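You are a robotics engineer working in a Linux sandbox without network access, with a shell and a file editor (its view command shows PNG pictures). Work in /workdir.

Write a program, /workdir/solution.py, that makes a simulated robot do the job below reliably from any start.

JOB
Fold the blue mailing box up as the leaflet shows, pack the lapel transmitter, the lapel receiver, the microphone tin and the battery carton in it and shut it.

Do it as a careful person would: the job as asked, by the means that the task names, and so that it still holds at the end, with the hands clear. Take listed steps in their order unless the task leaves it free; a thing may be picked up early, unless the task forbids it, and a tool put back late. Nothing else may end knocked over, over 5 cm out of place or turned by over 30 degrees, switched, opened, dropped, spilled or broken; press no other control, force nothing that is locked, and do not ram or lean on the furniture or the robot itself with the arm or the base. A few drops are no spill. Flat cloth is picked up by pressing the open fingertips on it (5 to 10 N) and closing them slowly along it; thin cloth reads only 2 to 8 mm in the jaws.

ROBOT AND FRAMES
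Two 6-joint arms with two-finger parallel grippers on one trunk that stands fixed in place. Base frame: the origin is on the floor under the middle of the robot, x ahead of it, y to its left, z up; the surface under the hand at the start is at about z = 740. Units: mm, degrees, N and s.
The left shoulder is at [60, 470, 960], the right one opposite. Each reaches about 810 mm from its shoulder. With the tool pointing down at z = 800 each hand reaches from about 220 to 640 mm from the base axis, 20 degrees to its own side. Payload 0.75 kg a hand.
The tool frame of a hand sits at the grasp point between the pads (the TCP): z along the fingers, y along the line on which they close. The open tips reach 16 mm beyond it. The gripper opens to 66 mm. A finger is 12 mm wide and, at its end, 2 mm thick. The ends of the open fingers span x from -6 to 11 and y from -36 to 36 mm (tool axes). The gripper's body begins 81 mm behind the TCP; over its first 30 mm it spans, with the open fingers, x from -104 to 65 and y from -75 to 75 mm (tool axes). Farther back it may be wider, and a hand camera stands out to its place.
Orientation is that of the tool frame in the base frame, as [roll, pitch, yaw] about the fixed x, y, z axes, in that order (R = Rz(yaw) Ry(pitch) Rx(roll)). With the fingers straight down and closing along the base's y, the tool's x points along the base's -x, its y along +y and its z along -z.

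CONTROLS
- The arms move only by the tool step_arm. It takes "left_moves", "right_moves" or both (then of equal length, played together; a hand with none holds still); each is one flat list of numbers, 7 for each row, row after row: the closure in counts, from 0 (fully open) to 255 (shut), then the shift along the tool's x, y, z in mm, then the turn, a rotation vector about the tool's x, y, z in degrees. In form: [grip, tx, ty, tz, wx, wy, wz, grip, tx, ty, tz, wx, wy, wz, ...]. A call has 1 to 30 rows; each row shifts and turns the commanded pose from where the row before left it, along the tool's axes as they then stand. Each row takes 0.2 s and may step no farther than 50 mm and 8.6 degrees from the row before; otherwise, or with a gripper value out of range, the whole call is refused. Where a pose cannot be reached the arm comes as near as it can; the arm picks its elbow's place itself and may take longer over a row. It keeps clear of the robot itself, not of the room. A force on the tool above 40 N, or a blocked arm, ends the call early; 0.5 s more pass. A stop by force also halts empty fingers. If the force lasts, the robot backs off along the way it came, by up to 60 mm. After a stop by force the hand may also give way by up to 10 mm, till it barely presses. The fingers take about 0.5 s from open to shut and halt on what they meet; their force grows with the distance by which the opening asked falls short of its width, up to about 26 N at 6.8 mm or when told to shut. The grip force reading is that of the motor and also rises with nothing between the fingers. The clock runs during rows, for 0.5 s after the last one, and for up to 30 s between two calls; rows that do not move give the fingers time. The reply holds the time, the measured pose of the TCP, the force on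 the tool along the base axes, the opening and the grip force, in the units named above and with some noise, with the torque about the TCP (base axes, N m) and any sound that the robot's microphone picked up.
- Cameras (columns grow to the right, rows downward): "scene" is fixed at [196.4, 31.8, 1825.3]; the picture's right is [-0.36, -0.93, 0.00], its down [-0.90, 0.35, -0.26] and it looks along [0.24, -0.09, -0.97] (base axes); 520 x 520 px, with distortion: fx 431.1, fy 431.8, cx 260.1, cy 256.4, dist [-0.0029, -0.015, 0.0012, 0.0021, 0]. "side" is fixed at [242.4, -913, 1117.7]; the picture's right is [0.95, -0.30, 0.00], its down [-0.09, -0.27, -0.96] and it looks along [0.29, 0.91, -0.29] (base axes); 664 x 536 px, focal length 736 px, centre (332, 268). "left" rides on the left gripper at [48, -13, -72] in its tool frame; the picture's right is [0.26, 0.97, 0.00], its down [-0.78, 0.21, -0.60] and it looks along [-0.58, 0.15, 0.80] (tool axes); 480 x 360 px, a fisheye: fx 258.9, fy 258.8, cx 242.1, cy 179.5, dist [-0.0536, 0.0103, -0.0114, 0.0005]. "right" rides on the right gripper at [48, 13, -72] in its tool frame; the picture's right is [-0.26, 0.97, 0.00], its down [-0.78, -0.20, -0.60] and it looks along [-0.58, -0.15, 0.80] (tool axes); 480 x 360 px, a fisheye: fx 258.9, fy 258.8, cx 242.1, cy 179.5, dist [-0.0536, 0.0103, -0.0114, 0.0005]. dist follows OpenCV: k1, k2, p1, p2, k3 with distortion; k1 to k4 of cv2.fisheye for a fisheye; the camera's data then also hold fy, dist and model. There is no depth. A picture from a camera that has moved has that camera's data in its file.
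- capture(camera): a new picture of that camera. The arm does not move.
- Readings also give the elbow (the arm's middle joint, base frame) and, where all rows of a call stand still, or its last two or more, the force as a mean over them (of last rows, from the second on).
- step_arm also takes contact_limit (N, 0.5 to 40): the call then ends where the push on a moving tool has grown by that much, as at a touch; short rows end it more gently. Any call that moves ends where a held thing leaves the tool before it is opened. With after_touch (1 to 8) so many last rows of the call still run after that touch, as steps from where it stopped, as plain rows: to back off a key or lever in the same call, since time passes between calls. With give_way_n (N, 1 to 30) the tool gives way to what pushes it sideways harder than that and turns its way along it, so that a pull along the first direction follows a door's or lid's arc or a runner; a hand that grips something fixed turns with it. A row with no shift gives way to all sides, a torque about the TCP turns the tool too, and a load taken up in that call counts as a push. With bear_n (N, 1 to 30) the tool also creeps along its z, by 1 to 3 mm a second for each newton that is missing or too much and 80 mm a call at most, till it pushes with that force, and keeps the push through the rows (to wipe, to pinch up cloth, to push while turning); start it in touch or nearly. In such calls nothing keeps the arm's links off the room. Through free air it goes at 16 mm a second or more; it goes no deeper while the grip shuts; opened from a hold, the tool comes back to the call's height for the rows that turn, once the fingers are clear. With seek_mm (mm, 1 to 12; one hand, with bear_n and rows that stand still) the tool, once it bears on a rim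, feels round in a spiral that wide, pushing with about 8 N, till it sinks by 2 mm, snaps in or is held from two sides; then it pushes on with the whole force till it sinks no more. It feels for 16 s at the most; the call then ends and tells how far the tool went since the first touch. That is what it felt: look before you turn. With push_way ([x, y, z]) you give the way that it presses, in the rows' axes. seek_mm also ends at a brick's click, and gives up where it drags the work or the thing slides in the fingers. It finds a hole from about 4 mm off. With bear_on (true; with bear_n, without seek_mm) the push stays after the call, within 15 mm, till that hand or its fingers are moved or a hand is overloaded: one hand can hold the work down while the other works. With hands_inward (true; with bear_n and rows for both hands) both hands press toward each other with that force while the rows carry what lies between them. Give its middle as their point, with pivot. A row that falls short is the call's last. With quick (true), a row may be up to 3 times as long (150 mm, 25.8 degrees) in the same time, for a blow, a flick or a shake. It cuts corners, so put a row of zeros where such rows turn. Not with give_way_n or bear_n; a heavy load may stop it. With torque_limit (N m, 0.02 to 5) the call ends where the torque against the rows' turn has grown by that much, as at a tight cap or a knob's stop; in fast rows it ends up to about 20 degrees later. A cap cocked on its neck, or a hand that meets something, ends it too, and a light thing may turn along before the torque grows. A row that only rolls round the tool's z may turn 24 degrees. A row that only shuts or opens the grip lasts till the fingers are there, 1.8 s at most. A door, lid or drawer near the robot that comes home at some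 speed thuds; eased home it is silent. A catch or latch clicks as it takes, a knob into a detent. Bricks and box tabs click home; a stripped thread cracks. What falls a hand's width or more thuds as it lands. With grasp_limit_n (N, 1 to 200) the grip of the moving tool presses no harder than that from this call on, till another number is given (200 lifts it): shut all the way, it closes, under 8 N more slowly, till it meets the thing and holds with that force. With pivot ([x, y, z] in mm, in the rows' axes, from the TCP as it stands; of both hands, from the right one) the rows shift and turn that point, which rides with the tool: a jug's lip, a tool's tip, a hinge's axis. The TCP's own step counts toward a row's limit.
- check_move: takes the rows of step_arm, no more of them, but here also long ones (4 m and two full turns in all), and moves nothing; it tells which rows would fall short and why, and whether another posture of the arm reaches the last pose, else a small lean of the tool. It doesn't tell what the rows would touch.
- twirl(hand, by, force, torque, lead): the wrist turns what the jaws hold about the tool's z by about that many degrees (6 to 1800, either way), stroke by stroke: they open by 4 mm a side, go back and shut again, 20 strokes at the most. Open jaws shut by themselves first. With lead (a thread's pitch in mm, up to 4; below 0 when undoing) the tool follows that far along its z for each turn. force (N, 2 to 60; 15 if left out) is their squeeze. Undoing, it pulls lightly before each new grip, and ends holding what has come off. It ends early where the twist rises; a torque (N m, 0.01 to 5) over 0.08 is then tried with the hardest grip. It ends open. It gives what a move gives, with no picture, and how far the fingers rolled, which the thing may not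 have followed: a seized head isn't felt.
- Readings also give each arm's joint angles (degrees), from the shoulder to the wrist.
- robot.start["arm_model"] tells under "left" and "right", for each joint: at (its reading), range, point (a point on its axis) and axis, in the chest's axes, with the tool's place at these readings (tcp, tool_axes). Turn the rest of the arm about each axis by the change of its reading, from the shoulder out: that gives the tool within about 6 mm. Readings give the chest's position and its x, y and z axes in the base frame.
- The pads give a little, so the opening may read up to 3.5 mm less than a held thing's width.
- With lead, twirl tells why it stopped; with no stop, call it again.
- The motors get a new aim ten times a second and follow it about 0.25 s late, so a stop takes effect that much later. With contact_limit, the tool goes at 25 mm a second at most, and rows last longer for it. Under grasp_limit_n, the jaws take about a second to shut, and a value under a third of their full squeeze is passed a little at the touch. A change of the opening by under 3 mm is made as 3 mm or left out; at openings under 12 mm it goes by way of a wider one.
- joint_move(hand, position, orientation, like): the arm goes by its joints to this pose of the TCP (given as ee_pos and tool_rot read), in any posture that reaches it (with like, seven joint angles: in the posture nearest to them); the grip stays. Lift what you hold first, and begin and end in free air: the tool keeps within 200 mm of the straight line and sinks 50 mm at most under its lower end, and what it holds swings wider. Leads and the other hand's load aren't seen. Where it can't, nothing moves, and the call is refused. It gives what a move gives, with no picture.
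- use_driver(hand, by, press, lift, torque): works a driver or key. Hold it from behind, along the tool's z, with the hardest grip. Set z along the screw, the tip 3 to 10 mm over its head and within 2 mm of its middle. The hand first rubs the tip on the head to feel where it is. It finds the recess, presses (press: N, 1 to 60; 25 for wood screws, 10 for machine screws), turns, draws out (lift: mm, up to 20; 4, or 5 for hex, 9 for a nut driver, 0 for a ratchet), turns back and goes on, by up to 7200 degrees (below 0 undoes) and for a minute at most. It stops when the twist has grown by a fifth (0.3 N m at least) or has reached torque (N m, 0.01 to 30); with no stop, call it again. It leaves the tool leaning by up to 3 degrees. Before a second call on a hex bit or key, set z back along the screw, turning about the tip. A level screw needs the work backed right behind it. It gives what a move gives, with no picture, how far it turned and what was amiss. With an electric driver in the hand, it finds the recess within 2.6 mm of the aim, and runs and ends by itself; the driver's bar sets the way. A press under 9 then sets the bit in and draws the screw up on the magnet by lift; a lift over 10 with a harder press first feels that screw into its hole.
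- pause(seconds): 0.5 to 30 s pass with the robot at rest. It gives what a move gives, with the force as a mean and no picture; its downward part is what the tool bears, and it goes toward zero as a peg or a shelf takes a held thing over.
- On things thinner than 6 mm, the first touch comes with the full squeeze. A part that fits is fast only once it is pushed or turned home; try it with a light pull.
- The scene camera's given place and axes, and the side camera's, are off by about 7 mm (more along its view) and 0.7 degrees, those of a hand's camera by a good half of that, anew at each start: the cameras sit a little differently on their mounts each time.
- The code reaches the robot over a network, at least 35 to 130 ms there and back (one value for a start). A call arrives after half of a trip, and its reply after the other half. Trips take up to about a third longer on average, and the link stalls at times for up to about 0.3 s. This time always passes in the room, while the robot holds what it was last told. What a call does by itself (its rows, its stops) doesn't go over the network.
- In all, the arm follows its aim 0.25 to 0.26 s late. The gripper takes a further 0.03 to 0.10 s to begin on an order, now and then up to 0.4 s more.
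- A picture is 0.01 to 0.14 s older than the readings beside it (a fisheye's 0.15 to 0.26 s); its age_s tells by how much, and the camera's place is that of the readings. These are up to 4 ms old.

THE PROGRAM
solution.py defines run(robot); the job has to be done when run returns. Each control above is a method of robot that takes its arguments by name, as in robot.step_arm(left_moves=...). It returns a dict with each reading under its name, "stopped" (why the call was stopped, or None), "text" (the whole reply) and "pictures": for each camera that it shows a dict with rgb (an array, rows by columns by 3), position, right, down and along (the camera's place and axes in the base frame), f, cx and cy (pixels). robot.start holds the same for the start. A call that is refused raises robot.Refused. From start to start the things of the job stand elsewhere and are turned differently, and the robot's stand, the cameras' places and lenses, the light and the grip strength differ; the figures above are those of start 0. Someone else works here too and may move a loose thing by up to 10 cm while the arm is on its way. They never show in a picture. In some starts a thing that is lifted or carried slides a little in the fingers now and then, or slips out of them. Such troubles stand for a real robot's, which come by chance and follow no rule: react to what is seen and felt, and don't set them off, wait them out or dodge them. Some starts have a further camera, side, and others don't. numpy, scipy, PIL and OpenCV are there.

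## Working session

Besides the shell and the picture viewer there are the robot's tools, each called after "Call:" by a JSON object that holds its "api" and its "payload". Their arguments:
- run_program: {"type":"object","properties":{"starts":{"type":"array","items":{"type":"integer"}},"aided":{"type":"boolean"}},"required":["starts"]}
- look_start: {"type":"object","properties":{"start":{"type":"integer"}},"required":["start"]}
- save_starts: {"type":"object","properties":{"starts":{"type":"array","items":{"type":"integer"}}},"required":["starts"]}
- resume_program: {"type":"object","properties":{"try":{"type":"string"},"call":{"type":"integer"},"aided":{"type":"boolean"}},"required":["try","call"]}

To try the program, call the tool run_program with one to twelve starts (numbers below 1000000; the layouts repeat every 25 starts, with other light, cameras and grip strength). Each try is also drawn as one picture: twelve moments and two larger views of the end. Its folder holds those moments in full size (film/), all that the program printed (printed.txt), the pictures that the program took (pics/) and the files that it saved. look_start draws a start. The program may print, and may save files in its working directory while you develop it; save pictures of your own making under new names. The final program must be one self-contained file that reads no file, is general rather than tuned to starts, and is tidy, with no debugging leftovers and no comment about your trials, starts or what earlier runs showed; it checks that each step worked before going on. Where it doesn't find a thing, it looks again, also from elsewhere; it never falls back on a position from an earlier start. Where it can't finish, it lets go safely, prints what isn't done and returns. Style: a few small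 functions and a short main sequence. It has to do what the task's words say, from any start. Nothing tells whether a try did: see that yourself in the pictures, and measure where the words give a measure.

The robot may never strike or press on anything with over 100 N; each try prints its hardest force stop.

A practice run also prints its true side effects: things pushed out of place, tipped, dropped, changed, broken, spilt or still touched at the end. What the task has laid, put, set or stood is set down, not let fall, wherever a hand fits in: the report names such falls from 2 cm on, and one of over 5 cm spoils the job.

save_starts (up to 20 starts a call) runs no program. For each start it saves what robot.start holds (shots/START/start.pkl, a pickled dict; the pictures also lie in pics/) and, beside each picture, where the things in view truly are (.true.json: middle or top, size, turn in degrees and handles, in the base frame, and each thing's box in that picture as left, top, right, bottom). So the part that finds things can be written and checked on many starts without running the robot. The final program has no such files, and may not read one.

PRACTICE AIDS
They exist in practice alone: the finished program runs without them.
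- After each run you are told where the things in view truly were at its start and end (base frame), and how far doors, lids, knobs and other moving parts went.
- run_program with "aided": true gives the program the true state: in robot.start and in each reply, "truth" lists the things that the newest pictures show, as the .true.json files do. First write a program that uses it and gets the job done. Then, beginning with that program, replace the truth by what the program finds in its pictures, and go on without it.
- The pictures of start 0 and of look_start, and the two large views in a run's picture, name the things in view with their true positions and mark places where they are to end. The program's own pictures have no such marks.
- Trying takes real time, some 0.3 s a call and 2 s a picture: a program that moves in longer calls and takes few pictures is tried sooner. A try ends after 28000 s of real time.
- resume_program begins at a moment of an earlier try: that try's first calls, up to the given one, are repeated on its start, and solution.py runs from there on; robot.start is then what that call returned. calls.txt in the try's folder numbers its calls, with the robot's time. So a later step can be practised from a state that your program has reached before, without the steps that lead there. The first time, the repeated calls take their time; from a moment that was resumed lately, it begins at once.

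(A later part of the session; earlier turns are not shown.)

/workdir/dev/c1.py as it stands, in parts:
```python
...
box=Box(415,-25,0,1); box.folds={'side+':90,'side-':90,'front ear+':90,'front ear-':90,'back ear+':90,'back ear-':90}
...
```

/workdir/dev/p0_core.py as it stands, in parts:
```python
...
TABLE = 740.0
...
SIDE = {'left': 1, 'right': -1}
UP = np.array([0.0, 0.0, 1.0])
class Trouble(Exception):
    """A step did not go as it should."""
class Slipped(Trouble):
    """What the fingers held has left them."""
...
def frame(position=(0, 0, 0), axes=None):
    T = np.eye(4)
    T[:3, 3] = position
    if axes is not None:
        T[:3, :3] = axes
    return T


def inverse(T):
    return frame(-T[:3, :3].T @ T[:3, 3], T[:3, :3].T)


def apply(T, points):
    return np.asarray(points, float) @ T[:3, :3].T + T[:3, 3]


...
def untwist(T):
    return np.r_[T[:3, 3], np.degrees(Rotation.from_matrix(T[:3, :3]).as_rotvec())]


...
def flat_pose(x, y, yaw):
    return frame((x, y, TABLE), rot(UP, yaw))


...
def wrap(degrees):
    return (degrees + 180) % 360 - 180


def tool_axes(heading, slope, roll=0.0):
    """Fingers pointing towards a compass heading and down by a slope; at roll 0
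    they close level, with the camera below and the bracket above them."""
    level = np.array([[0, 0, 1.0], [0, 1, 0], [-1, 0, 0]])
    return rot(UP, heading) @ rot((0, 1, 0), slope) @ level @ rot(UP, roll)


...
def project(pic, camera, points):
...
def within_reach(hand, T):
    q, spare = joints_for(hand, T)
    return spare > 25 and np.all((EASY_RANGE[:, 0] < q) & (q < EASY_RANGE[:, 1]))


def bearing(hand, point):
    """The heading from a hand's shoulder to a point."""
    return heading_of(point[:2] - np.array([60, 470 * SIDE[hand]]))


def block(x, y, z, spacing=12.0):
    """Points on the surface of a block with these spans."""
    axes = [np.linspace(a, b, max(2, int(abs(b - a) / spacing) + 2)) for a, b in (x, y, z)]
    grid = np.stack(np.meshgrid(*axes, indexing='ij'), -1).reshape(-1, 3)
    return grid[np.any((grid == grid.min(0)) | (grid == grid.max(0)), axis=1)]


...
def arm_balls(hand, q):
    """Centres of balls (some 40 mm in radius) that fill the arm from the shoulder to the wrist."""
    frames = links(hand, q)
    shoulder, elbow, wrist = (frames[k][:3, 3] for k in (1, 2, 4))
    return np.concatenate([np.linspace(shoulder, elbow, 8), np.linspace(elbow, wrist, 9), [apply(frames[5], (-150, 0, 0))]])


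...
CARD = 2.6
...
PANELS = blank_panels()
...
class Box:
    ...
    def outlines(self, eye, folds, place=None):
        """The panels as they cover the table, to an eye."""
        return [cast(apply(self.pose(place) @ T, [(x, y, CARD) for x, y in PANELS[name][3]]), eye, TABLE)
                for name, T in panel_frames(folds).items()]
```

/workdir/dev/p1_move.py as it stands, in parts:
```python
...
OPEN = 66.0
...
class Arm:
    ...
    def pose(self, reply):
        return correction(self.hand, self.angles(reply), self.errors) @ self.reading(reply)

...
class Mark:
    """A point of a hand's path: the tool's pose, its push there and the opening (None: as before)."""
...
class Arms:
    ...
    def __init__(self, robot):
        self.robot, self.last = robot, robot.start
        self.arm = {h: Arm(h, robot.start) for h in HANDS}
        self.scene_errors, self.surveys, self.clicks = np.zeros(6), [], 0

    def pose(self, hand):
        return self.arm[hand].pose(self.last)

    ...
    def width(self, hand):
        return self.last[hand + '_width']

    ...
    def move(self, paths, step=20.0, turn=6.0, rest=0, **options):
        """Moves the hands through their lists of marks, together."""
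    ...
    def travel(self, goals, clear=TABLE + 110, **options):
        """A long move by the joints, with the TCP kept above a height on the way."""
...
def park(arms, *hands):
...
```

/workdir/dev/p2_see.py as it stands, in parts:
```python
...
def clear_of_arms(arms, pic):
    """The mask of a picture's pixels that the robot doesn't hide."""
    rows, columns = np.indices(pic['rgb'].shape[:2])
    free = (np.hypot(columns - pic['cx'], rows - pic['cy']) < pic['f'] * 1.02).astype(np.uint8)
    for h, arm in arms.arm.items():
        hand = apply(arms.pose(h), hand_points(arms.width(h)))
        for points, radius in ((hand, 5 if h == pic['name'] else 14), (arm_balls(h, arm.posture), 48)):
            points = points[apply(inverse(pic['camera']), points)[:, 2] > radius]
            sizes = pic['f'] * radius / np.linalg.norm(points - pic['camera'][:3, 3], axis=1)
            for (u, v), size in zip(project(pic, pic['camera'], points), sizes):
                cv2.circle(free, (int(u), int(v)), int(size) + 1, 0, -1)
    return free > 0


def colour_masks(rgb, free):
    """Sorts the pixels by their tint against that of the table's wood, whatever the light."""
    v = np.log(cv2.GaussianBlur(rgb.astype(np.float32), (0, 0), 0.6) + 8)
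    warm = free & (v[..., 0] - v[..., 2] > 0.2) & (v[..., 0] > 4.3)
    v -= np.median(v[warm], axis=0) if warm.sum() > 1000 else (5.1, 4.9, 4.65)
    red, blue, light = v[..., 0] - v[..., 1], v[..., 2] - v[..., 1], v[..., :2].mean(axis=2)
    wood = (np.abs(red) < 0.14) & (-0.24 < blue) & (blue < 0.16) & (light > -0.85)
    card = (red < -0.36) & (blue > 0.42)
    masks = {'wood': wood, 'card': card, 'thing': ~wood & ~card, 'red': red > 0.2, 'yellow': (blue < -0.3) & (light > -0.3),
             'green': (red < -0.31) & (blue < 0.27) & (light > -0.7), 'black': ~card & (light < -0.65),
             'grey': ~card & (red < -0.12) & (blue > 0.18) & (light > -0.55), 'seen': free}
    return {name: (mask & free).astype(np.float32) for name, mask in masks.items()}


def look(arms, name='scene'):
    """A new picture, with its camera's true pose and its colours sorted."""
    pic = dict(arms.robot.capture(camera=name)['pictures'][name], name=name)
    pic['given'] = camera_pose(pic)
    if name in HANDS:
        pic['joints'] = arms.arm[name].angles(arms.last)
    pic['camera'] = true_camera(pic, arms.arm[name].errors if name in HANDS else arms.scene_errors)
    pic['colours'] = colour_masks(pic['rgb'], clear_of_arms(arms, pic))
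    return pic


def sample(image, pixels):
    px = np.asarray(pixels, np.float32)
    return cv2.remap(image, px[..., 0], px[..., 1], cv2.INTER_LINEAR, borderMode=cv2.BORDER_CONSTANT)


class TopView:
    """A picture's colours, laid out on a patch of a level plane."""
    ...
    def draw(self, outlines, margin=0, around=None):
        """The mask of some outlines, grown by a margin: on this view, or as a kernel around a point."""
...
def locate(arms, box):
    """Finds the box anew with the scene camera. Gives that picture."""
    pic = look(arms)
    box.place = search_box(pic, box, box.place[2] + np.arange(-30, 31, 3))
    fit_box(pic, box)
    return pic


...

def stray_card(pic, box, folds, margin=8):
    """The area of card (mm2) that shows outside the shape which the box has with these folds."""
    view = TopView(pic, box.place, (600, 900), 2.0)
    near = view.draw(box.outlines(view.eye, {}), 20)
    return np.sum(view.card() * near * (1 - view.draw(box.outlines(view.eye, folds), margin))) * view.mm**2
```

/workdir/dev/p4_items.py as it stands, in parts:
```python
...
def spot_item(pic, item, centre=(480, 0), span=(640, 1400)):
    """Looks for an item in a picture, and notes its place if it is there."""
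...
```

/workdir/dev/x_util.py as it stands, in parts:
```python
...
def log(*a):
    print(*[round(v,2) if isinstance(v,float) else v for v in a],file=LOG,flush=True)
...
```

View /tmp/m.png

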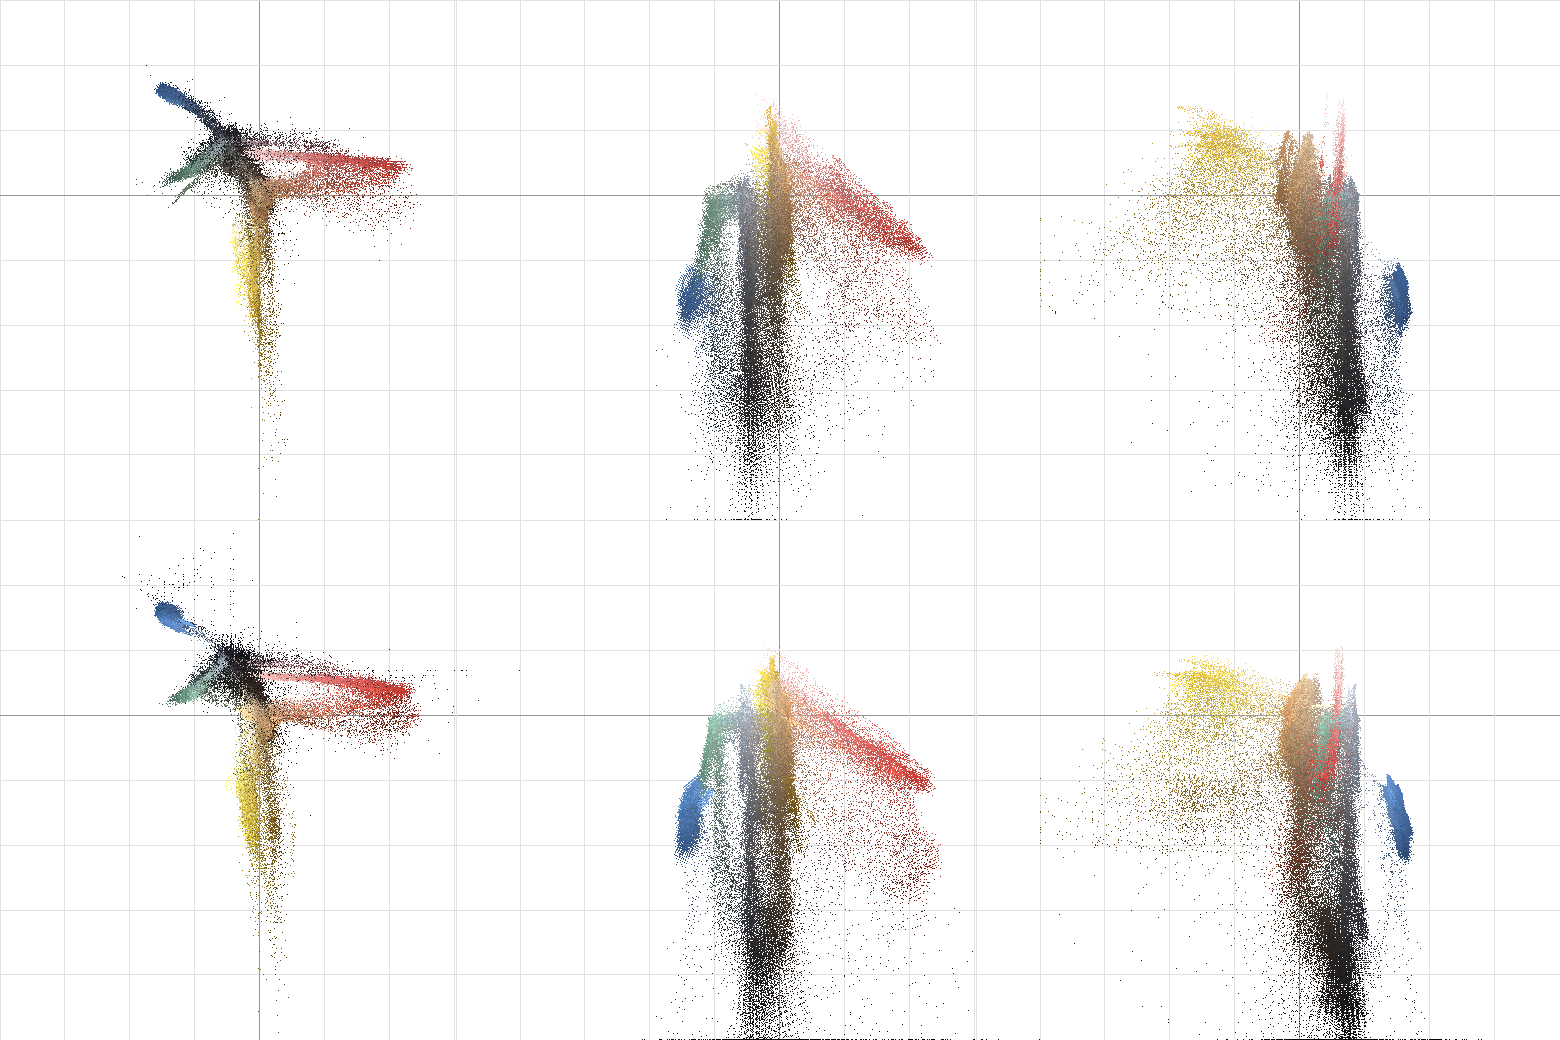

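```bash
cd /workdir; python3 dev/t_see.py 3 5 12 13 14 19 11 24 >/dev/null
```

```text
(no output)
```

View /tmp/m.png

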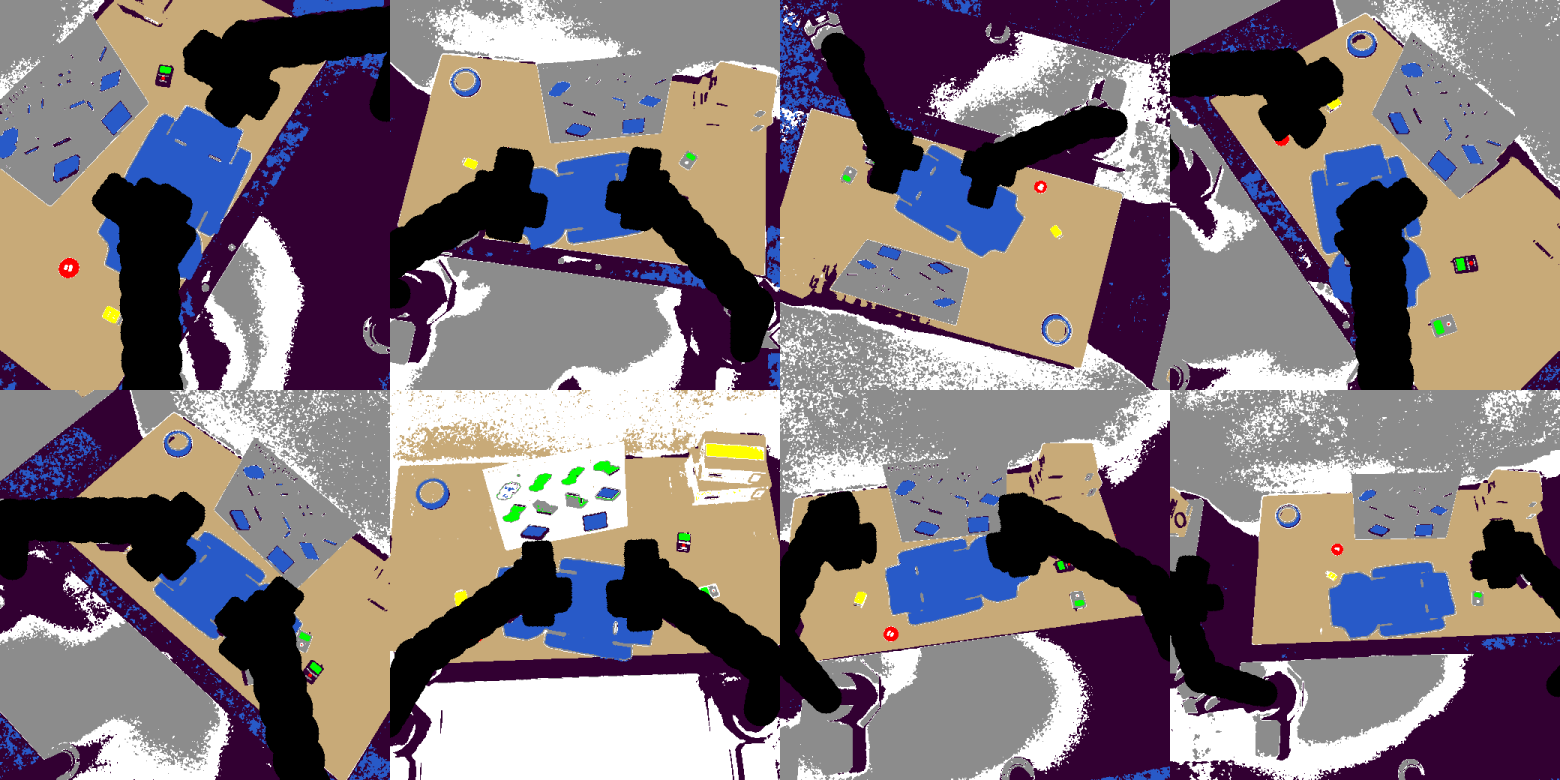

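```bash
cd /workdir; cat dev/t_check.py dev/c1.py
python3 - <<'E'
p='dev/p2_see.py'; s=open(p).read()
a=s.index('def colour_masks('); b=s.index('    red, blue, light =')
s=s[:a]+'''TABLE_POINTS = block((270, 600), (-520, 520), (TABLE, TABLE))


def colour_masks(arms, pic):
    """Sorts the pixels by their tint against that of the table's wood, whatever the light."""
    free = clear_of_arms(arms, pic)
    v = np.log(cv2.GaussianBlur(pic['rgb'].astype(np.float32), (0, 0), 0.6) + 8)
    table = sample(v * free[..., None], project(pic, pic['camera'], TABLE_POINTS[None]))[0]
    table = table[(table[:, 0] - table[:, 2] > 0.15) & (table[:, 0] > 4.2)]
    if len(table) > 40:
        arms.wood[pic['name']] = np.median(table, axis=0)
    v -= arms.wood.get(pic['name'], (5.1, 4.9, 4.65))
'''+s[b:]
s=s.replace("colour_masks(pic['rgb'], clear_of_arms(arms, pic))","colour_masks(arms, pic)")
s=s.replace("(arm_balls(h, arm.posture), 48)","(arm_balls(h, arm.posture), 44)")
a=s.index('def stray_card(')
s=s[:a]+'''def still_covered(pic, box, panel):
    """Of the table that a panel should have left bare, the share that card still covers."""
    view = TopView(pic, box.place, (600, 900), 2.0)
    flat = box.outlines(view.eye, {})[list(PANELS).index(panel)]
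    bare = view.draw([flat]) * (1 - view.draw(box.outlines(view.eye, box.folds), 6))
    card, wood = np.sum(bare * view.card()), np.sum(bare * view.colour['wood'])
    return card / max(card + wood, 30)
'''
open(p,'w').write(s)
p='dev/p1_move.py'; s=open(p).read()
s=s.replace("self.scene_errors, self.surveys, self.clicks = np.zeros(6), [], 0","self.scene_errors, self.surveys, self.wood, self.clicks = np.zeros(6), [], {}, 0")
open(p,'w').write(s)

p='dev/p4_items.py'; s=open(p).read()
s+='''

def find_item(arms, item):
    """Looks for an item with the scene camera, and failing that with each hand's, from place to place."""
    park(arms)
    if spot_item(look(arms), item):
        return
    for x, y in ((250, 460), (390, 430), (510, 400), (270, 170), (410, 170)):
        for hand in HANDS:
            arms.travel({hand: Mark(frame((x, y * SIDE[hand], 950), tool_axes(0, 85)), width=OPEN)}, rest=2)
            found = spot_item(look(arms, hand), item)
            park(arms, hand)
            if found:
                return
    raise Trouble('the %s is nowhere to be seen' % item.name)


STEEP = 80
HOVER = frame((0, 0, -110))


def grip_pose(hand, item, place, slope, skew=0):
    """The tool's pose for the item at a place, with the fingers closing across its width."""
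    heading = bearing(hand, place)
    if not item.round or len(place) > 3:
        heading += wrap(2 * (place[2] - heading)) / 2
    axes = tool_axes(heading + skew, slope)
    return frame(np.r_[place[:2], TABLE + 12] - axes @ (3.5, 0, 9), axes)


def plan_grip(item):
    """The hand, slope and skew for the steepest and squarest grip within reach."""
    ways = [(STEEP - slope + 1.1 * abs(skew) + 0.1 * abs(item.place[1] - 470 * SIDE[hand]), hand, slope, skew)
            for hand in HANDS for slope in range(STEEP, 39, -10) for skew in (0, 12, -12, 24, -24)]
    for _, hand, slope, skew in sorted(ways):
        T = grip_pose(hand, item, item.place, slope, skew)
        if within_reach(hand, T) and within_reach(hand, T @ HOVER):
            return hand, slope, skew
    raise Trouble('the %s is out of reach' % item.name)


def hover_over(arms, item):
    """Brings a hand over the item, and follows it with that hand's camera if it has been moved."""
    for _ in range(3):
        hand, slope, skew = plan_grip(item)
        park(arms, *(h for h in HANDS if h != hand))
        expected = grip_pose(hand, item, item.place, slope, skew)
        arms.travel({hand: Mark(expected @ HOVER, width=OPEN)}, rest=2)
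        if not spot_item(look(arms, hand), item, item.place, (330, 330)):
            break
        T = grip_pose(hand, item, item.place, slope, skew)
        if np.abs(untwist(inverse(expected) @ T)).max() < 15:
            return hand, slope, T
    raise Trouble('the %s is not where it was seen' % item.name)


def check_held(arms, hand, item):
    if not 12 < arms.width(hand) < item.width + 8:
        raise Slipped('the %s is not in the fingers' % item.name)


def set_down(arms, hand, T):
    """Lowers what the hand holds until it stands, opens a little and rises."""
    arms.move({hand: [Mark(frame(6 * UP) @ T), Mark(T, -2 * UP)]}, step=14, rest=2)
    arms.move({hand: Mark(T, width=min(OPEN, arms.width(hand) + 11))}, rest=2, grasp_limit_n=200)
    arms.move({hand: Mark(T @ HOVER)}, step=20, rest=2)


def carry(arms, item, goal, height, floor=0.0, gap=20):
    """Takes an item to a goal, no higher than need be, and sees that it stands there."""
    hand, slope, start = hover_over(arms, item)
    end = frame(floor * UP) @ grip_pose(hand, item, goal, slope)
    arms.move({hand: [Mark(start @ frame((0, 0, -back)), width=min(OPEN, item.width + gap)) for back in (70, 25, 0)]}, step=14, rest=1)
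    arms.move({hand: Mark(start, width=0)}, rest=6, grasp_limit_n=20)
    check_held(arms, hand, item)
    try:
        arms.move({hand: [Mark(frame(height * UP) @ T) for T in (start, end)]}, step=30, turn=8, rest=1)
        check_held(arms, hand, item)
    except Trouble:
        if arms.width(hand) > 12:
            arms.move({hand: Mark(frame(height * UP) @ start)})
            set_down(arms, hand, start)
        raise
    set_down(arms, hand, end)
    arms.move({hand: Mark(end @ HOVER, width=OPEN)}, rest=2)
    if not spot_item(look(arms, hand), item, goal, (200, 200)) or np.linalg.norm(item.place[:2] - goal[:2]) > 20:
        raise Trouble('the %s is not where it was put' % item.name)


def in_the_way(item, box):
    """Whether an item lies where the box is worked on, or too far off for a steep grip."""
    x, y, _ = item.place
    return (x < 650 and -385 < y * box.mirror < 410) or plan_grip(item)[1] < STEEP


def set_aside(arms, item, items):
    """Moves an item to the nearest free spot at its end of the table."""
    others = [other.place[:2] for other in items if other is not item and other.place is not None]
    spots = [np.array([x, y * np.sign(item.place[1])]) for x in range(330, 561, 23) for y in (440, 470)]
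    free = [spot for spot in spots if all(np.linalg.norm(spot - other) > 95 for other in others)]
    spot = min(free or spots, key=lambda spot: np.linalg.norm(spot - item.place[:2]))
    carry(arms, item, np.r_[spot, 0], 32)


def clear_away(arms, box, item, items):
    find_item(arms, item)
    if in_the_way(item, box):
        set_aside(arms, item, items)
    park(arms)


def inside(box, item):
    x, y, _ = apply(inverse(box.pose()), np.r_[item.place[:2], TABLE])
    return abs(x) < 80 and abs(y) < 55


def pack(arms, box, item, items):
    find_item(arms, item)
    locate(arms, box)
    if plan_grip(item)[1] < STEEP:
        set_aside(arms, item, items)
    x, y, heading = item.berth
    berth = np.r_[apply(flat_pose(*box.place), (x, y, 0))[:2], heading + box.place[2], 1]
    carry(arms, item, berth, 68, floor=CARD - 1, gap=12 if inside(box, item) else 20)
    park(arms)
'''
open(p,'w').write(s)
E
```

```text
# offline check of paths: reach, joint ranges, clearances
import sys,glob,os,pickle
os.chdir('/tmp'); src=''.join(open(f).read() for f in sorted(glob.glob('/workdir/dev/p[0-9]*.py'))+['/workdir/dev/x_util.py']); exec(src)
from scipy.spatial import cKDTree
REC=[]
class Fake(Arms):
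    def __init__(s):
        st=pickle.load(open('/workdir/shots/10/start.pkl','rb')); s.last=st; s.arm={h:Arm(h,st) for h in HANDS}
        for h in HANDS:
            def spy(T,push,a=s.arm[h],f=s.arm[h].order_for):
                o=f(T,push); REC.append((a.hand,T,a.posture,a.width)); return o
            s.arm[h].order_for=spy
    def send(s,orders,**o):
        for h in orders: s.arm[h].told=orders[h][-1][0]
        per={h:[r for r in REC if r[0]==h] for h in HANDS}; REC.clear()
        n=max(len(p) for p in per.values())
        for i in range(n):
            STEPS.append({h:(per[h][min(i,len(per[h])-1)][1:] if per[h] else (s.arm[h].meant,s.arm[h].posture,s.arm[h].width)) for h in HANDS})
        return True
    def find_aim(s,h): s.arm[h].lost=False
    def wait(s,t): pass
    def width(s,h): return s.arm[h].width
    def pose(s,h): return s.arm[h].meant
STEPS=[]
def locate(*a,**k): return True
def log_state(A,box,tag,*a,**k):
    if tag in TAGS: report(tag,box)
TAGS=[]
def panel_cloud(box):
    P=[]
    for n,T in panel_frames(box.folds).items():
        c=np.array(PANELS[n][3],np.float32); g=np.stack(np.meshgrid(np.arange(c[:,0].min(),c[:,0].max()+1,4),np.arange(c[:,1].min(),c[:,1].max()+1,4)),-1).reshape(-1,2)
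        g=g[[cv2.pointPolygonTest(c,(float(x),float(y)),False)>=0 for x,y in g]]; P.append(apply(box.pose()@T,np.c_[g,np.full(len(g),1.3)]))
    return np.concatenate(P)
def report(tag,box=None):
    out=tag+': rows %d'%len(STEPS); hh=(1e9,0); cloud=cKDTree(panel_cloud(box)) if box else None
    for i,S in enumerate(STEPS):
        P={h:apply(S[h][0],hand_points(S[h][2])) for h in HANDS}; Bl={h:arm_balls(h,S[h][1]) for h in HANDS}
        d=min(cKDTree(P['left']).query(P['right'])[0].min(),cKDTree(P['left']).query(Bl['right'])[0].min()-35,cKDTree(P['right']).query(Bl['left'])[0].min()-35)
        hh=min(hh,(round(d),i))
    out+=' hands %s'%(hh,)
    for h in HANDS:
        Q=np.array([S[h][1] for S in STEPS]); sp=min(joints_for(h,S[h][0])[1] for S in STEPS)
        Bd=np.array([apply(S[h][0],BODY) for S in STEPS]); p=Bd.reshape(-1,3)
        plate=np.hypot(np.maximum(p[:,0]-178,0),np.maximum(p[:,2]-833,0)).min(); leaf=((610-p[:,0])*0.8+(p[:,2]-740)*0.6)[np.abs(p[:,1])<380].min() if (np.abs(p[:,1])<380).any() else 999
        out+='\n   %-5s spare %3d q2max %3d q4 %4d..%4d q5 %4d..%4d q6 %4d..%4d jump %3d | body z %3d plate %3d leaflet %3d'%(h,sp,Q[:,1].max(),Q[:,3].min(),Q[:,3].max(),Q[:,4].min(),Q[:,4].max(),Q[:,5].min(),Q[:,5].max(),np.abs(np.diff(Q,axis=0)).max() if len(Q)>1 else 0,p[:,2].min()-740,plate,leaf)
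        if cloud: out+=' card %3d'%cloud.query(p)[0].min()
    print(out); STEPS.clear()
A=Fake(); A.move(PARKED); STEPS.clear()
box=Box(388,-31,0.8,1)
exec(open(sys.argv[1] if os.path.isabs(sys.argv[1]) else '/workdir/'+sys.argv[1]).read())
def save(*a,**k): pass
def tab_state(*a): pass
TAGS=['front up','seated','front','wing','flap','rim','let go','over','out','pressed']
box=Box(415,-25,0,1); box.folds={'side+':90,'side-':90,'front ear+':90,'front ear-':90,'back ear+':90,'back ear-':90}
roll_front(A,box); raise_wing(A,box,1); raise_wing(A,box,-1); raise_flap(A,box); park(A,*HANDS); box.place=np.array([408,-55,0.]); STEPS.clear()
press_rim(A,box,18); raise_lid(A,box); shut_lid(A,box)
```

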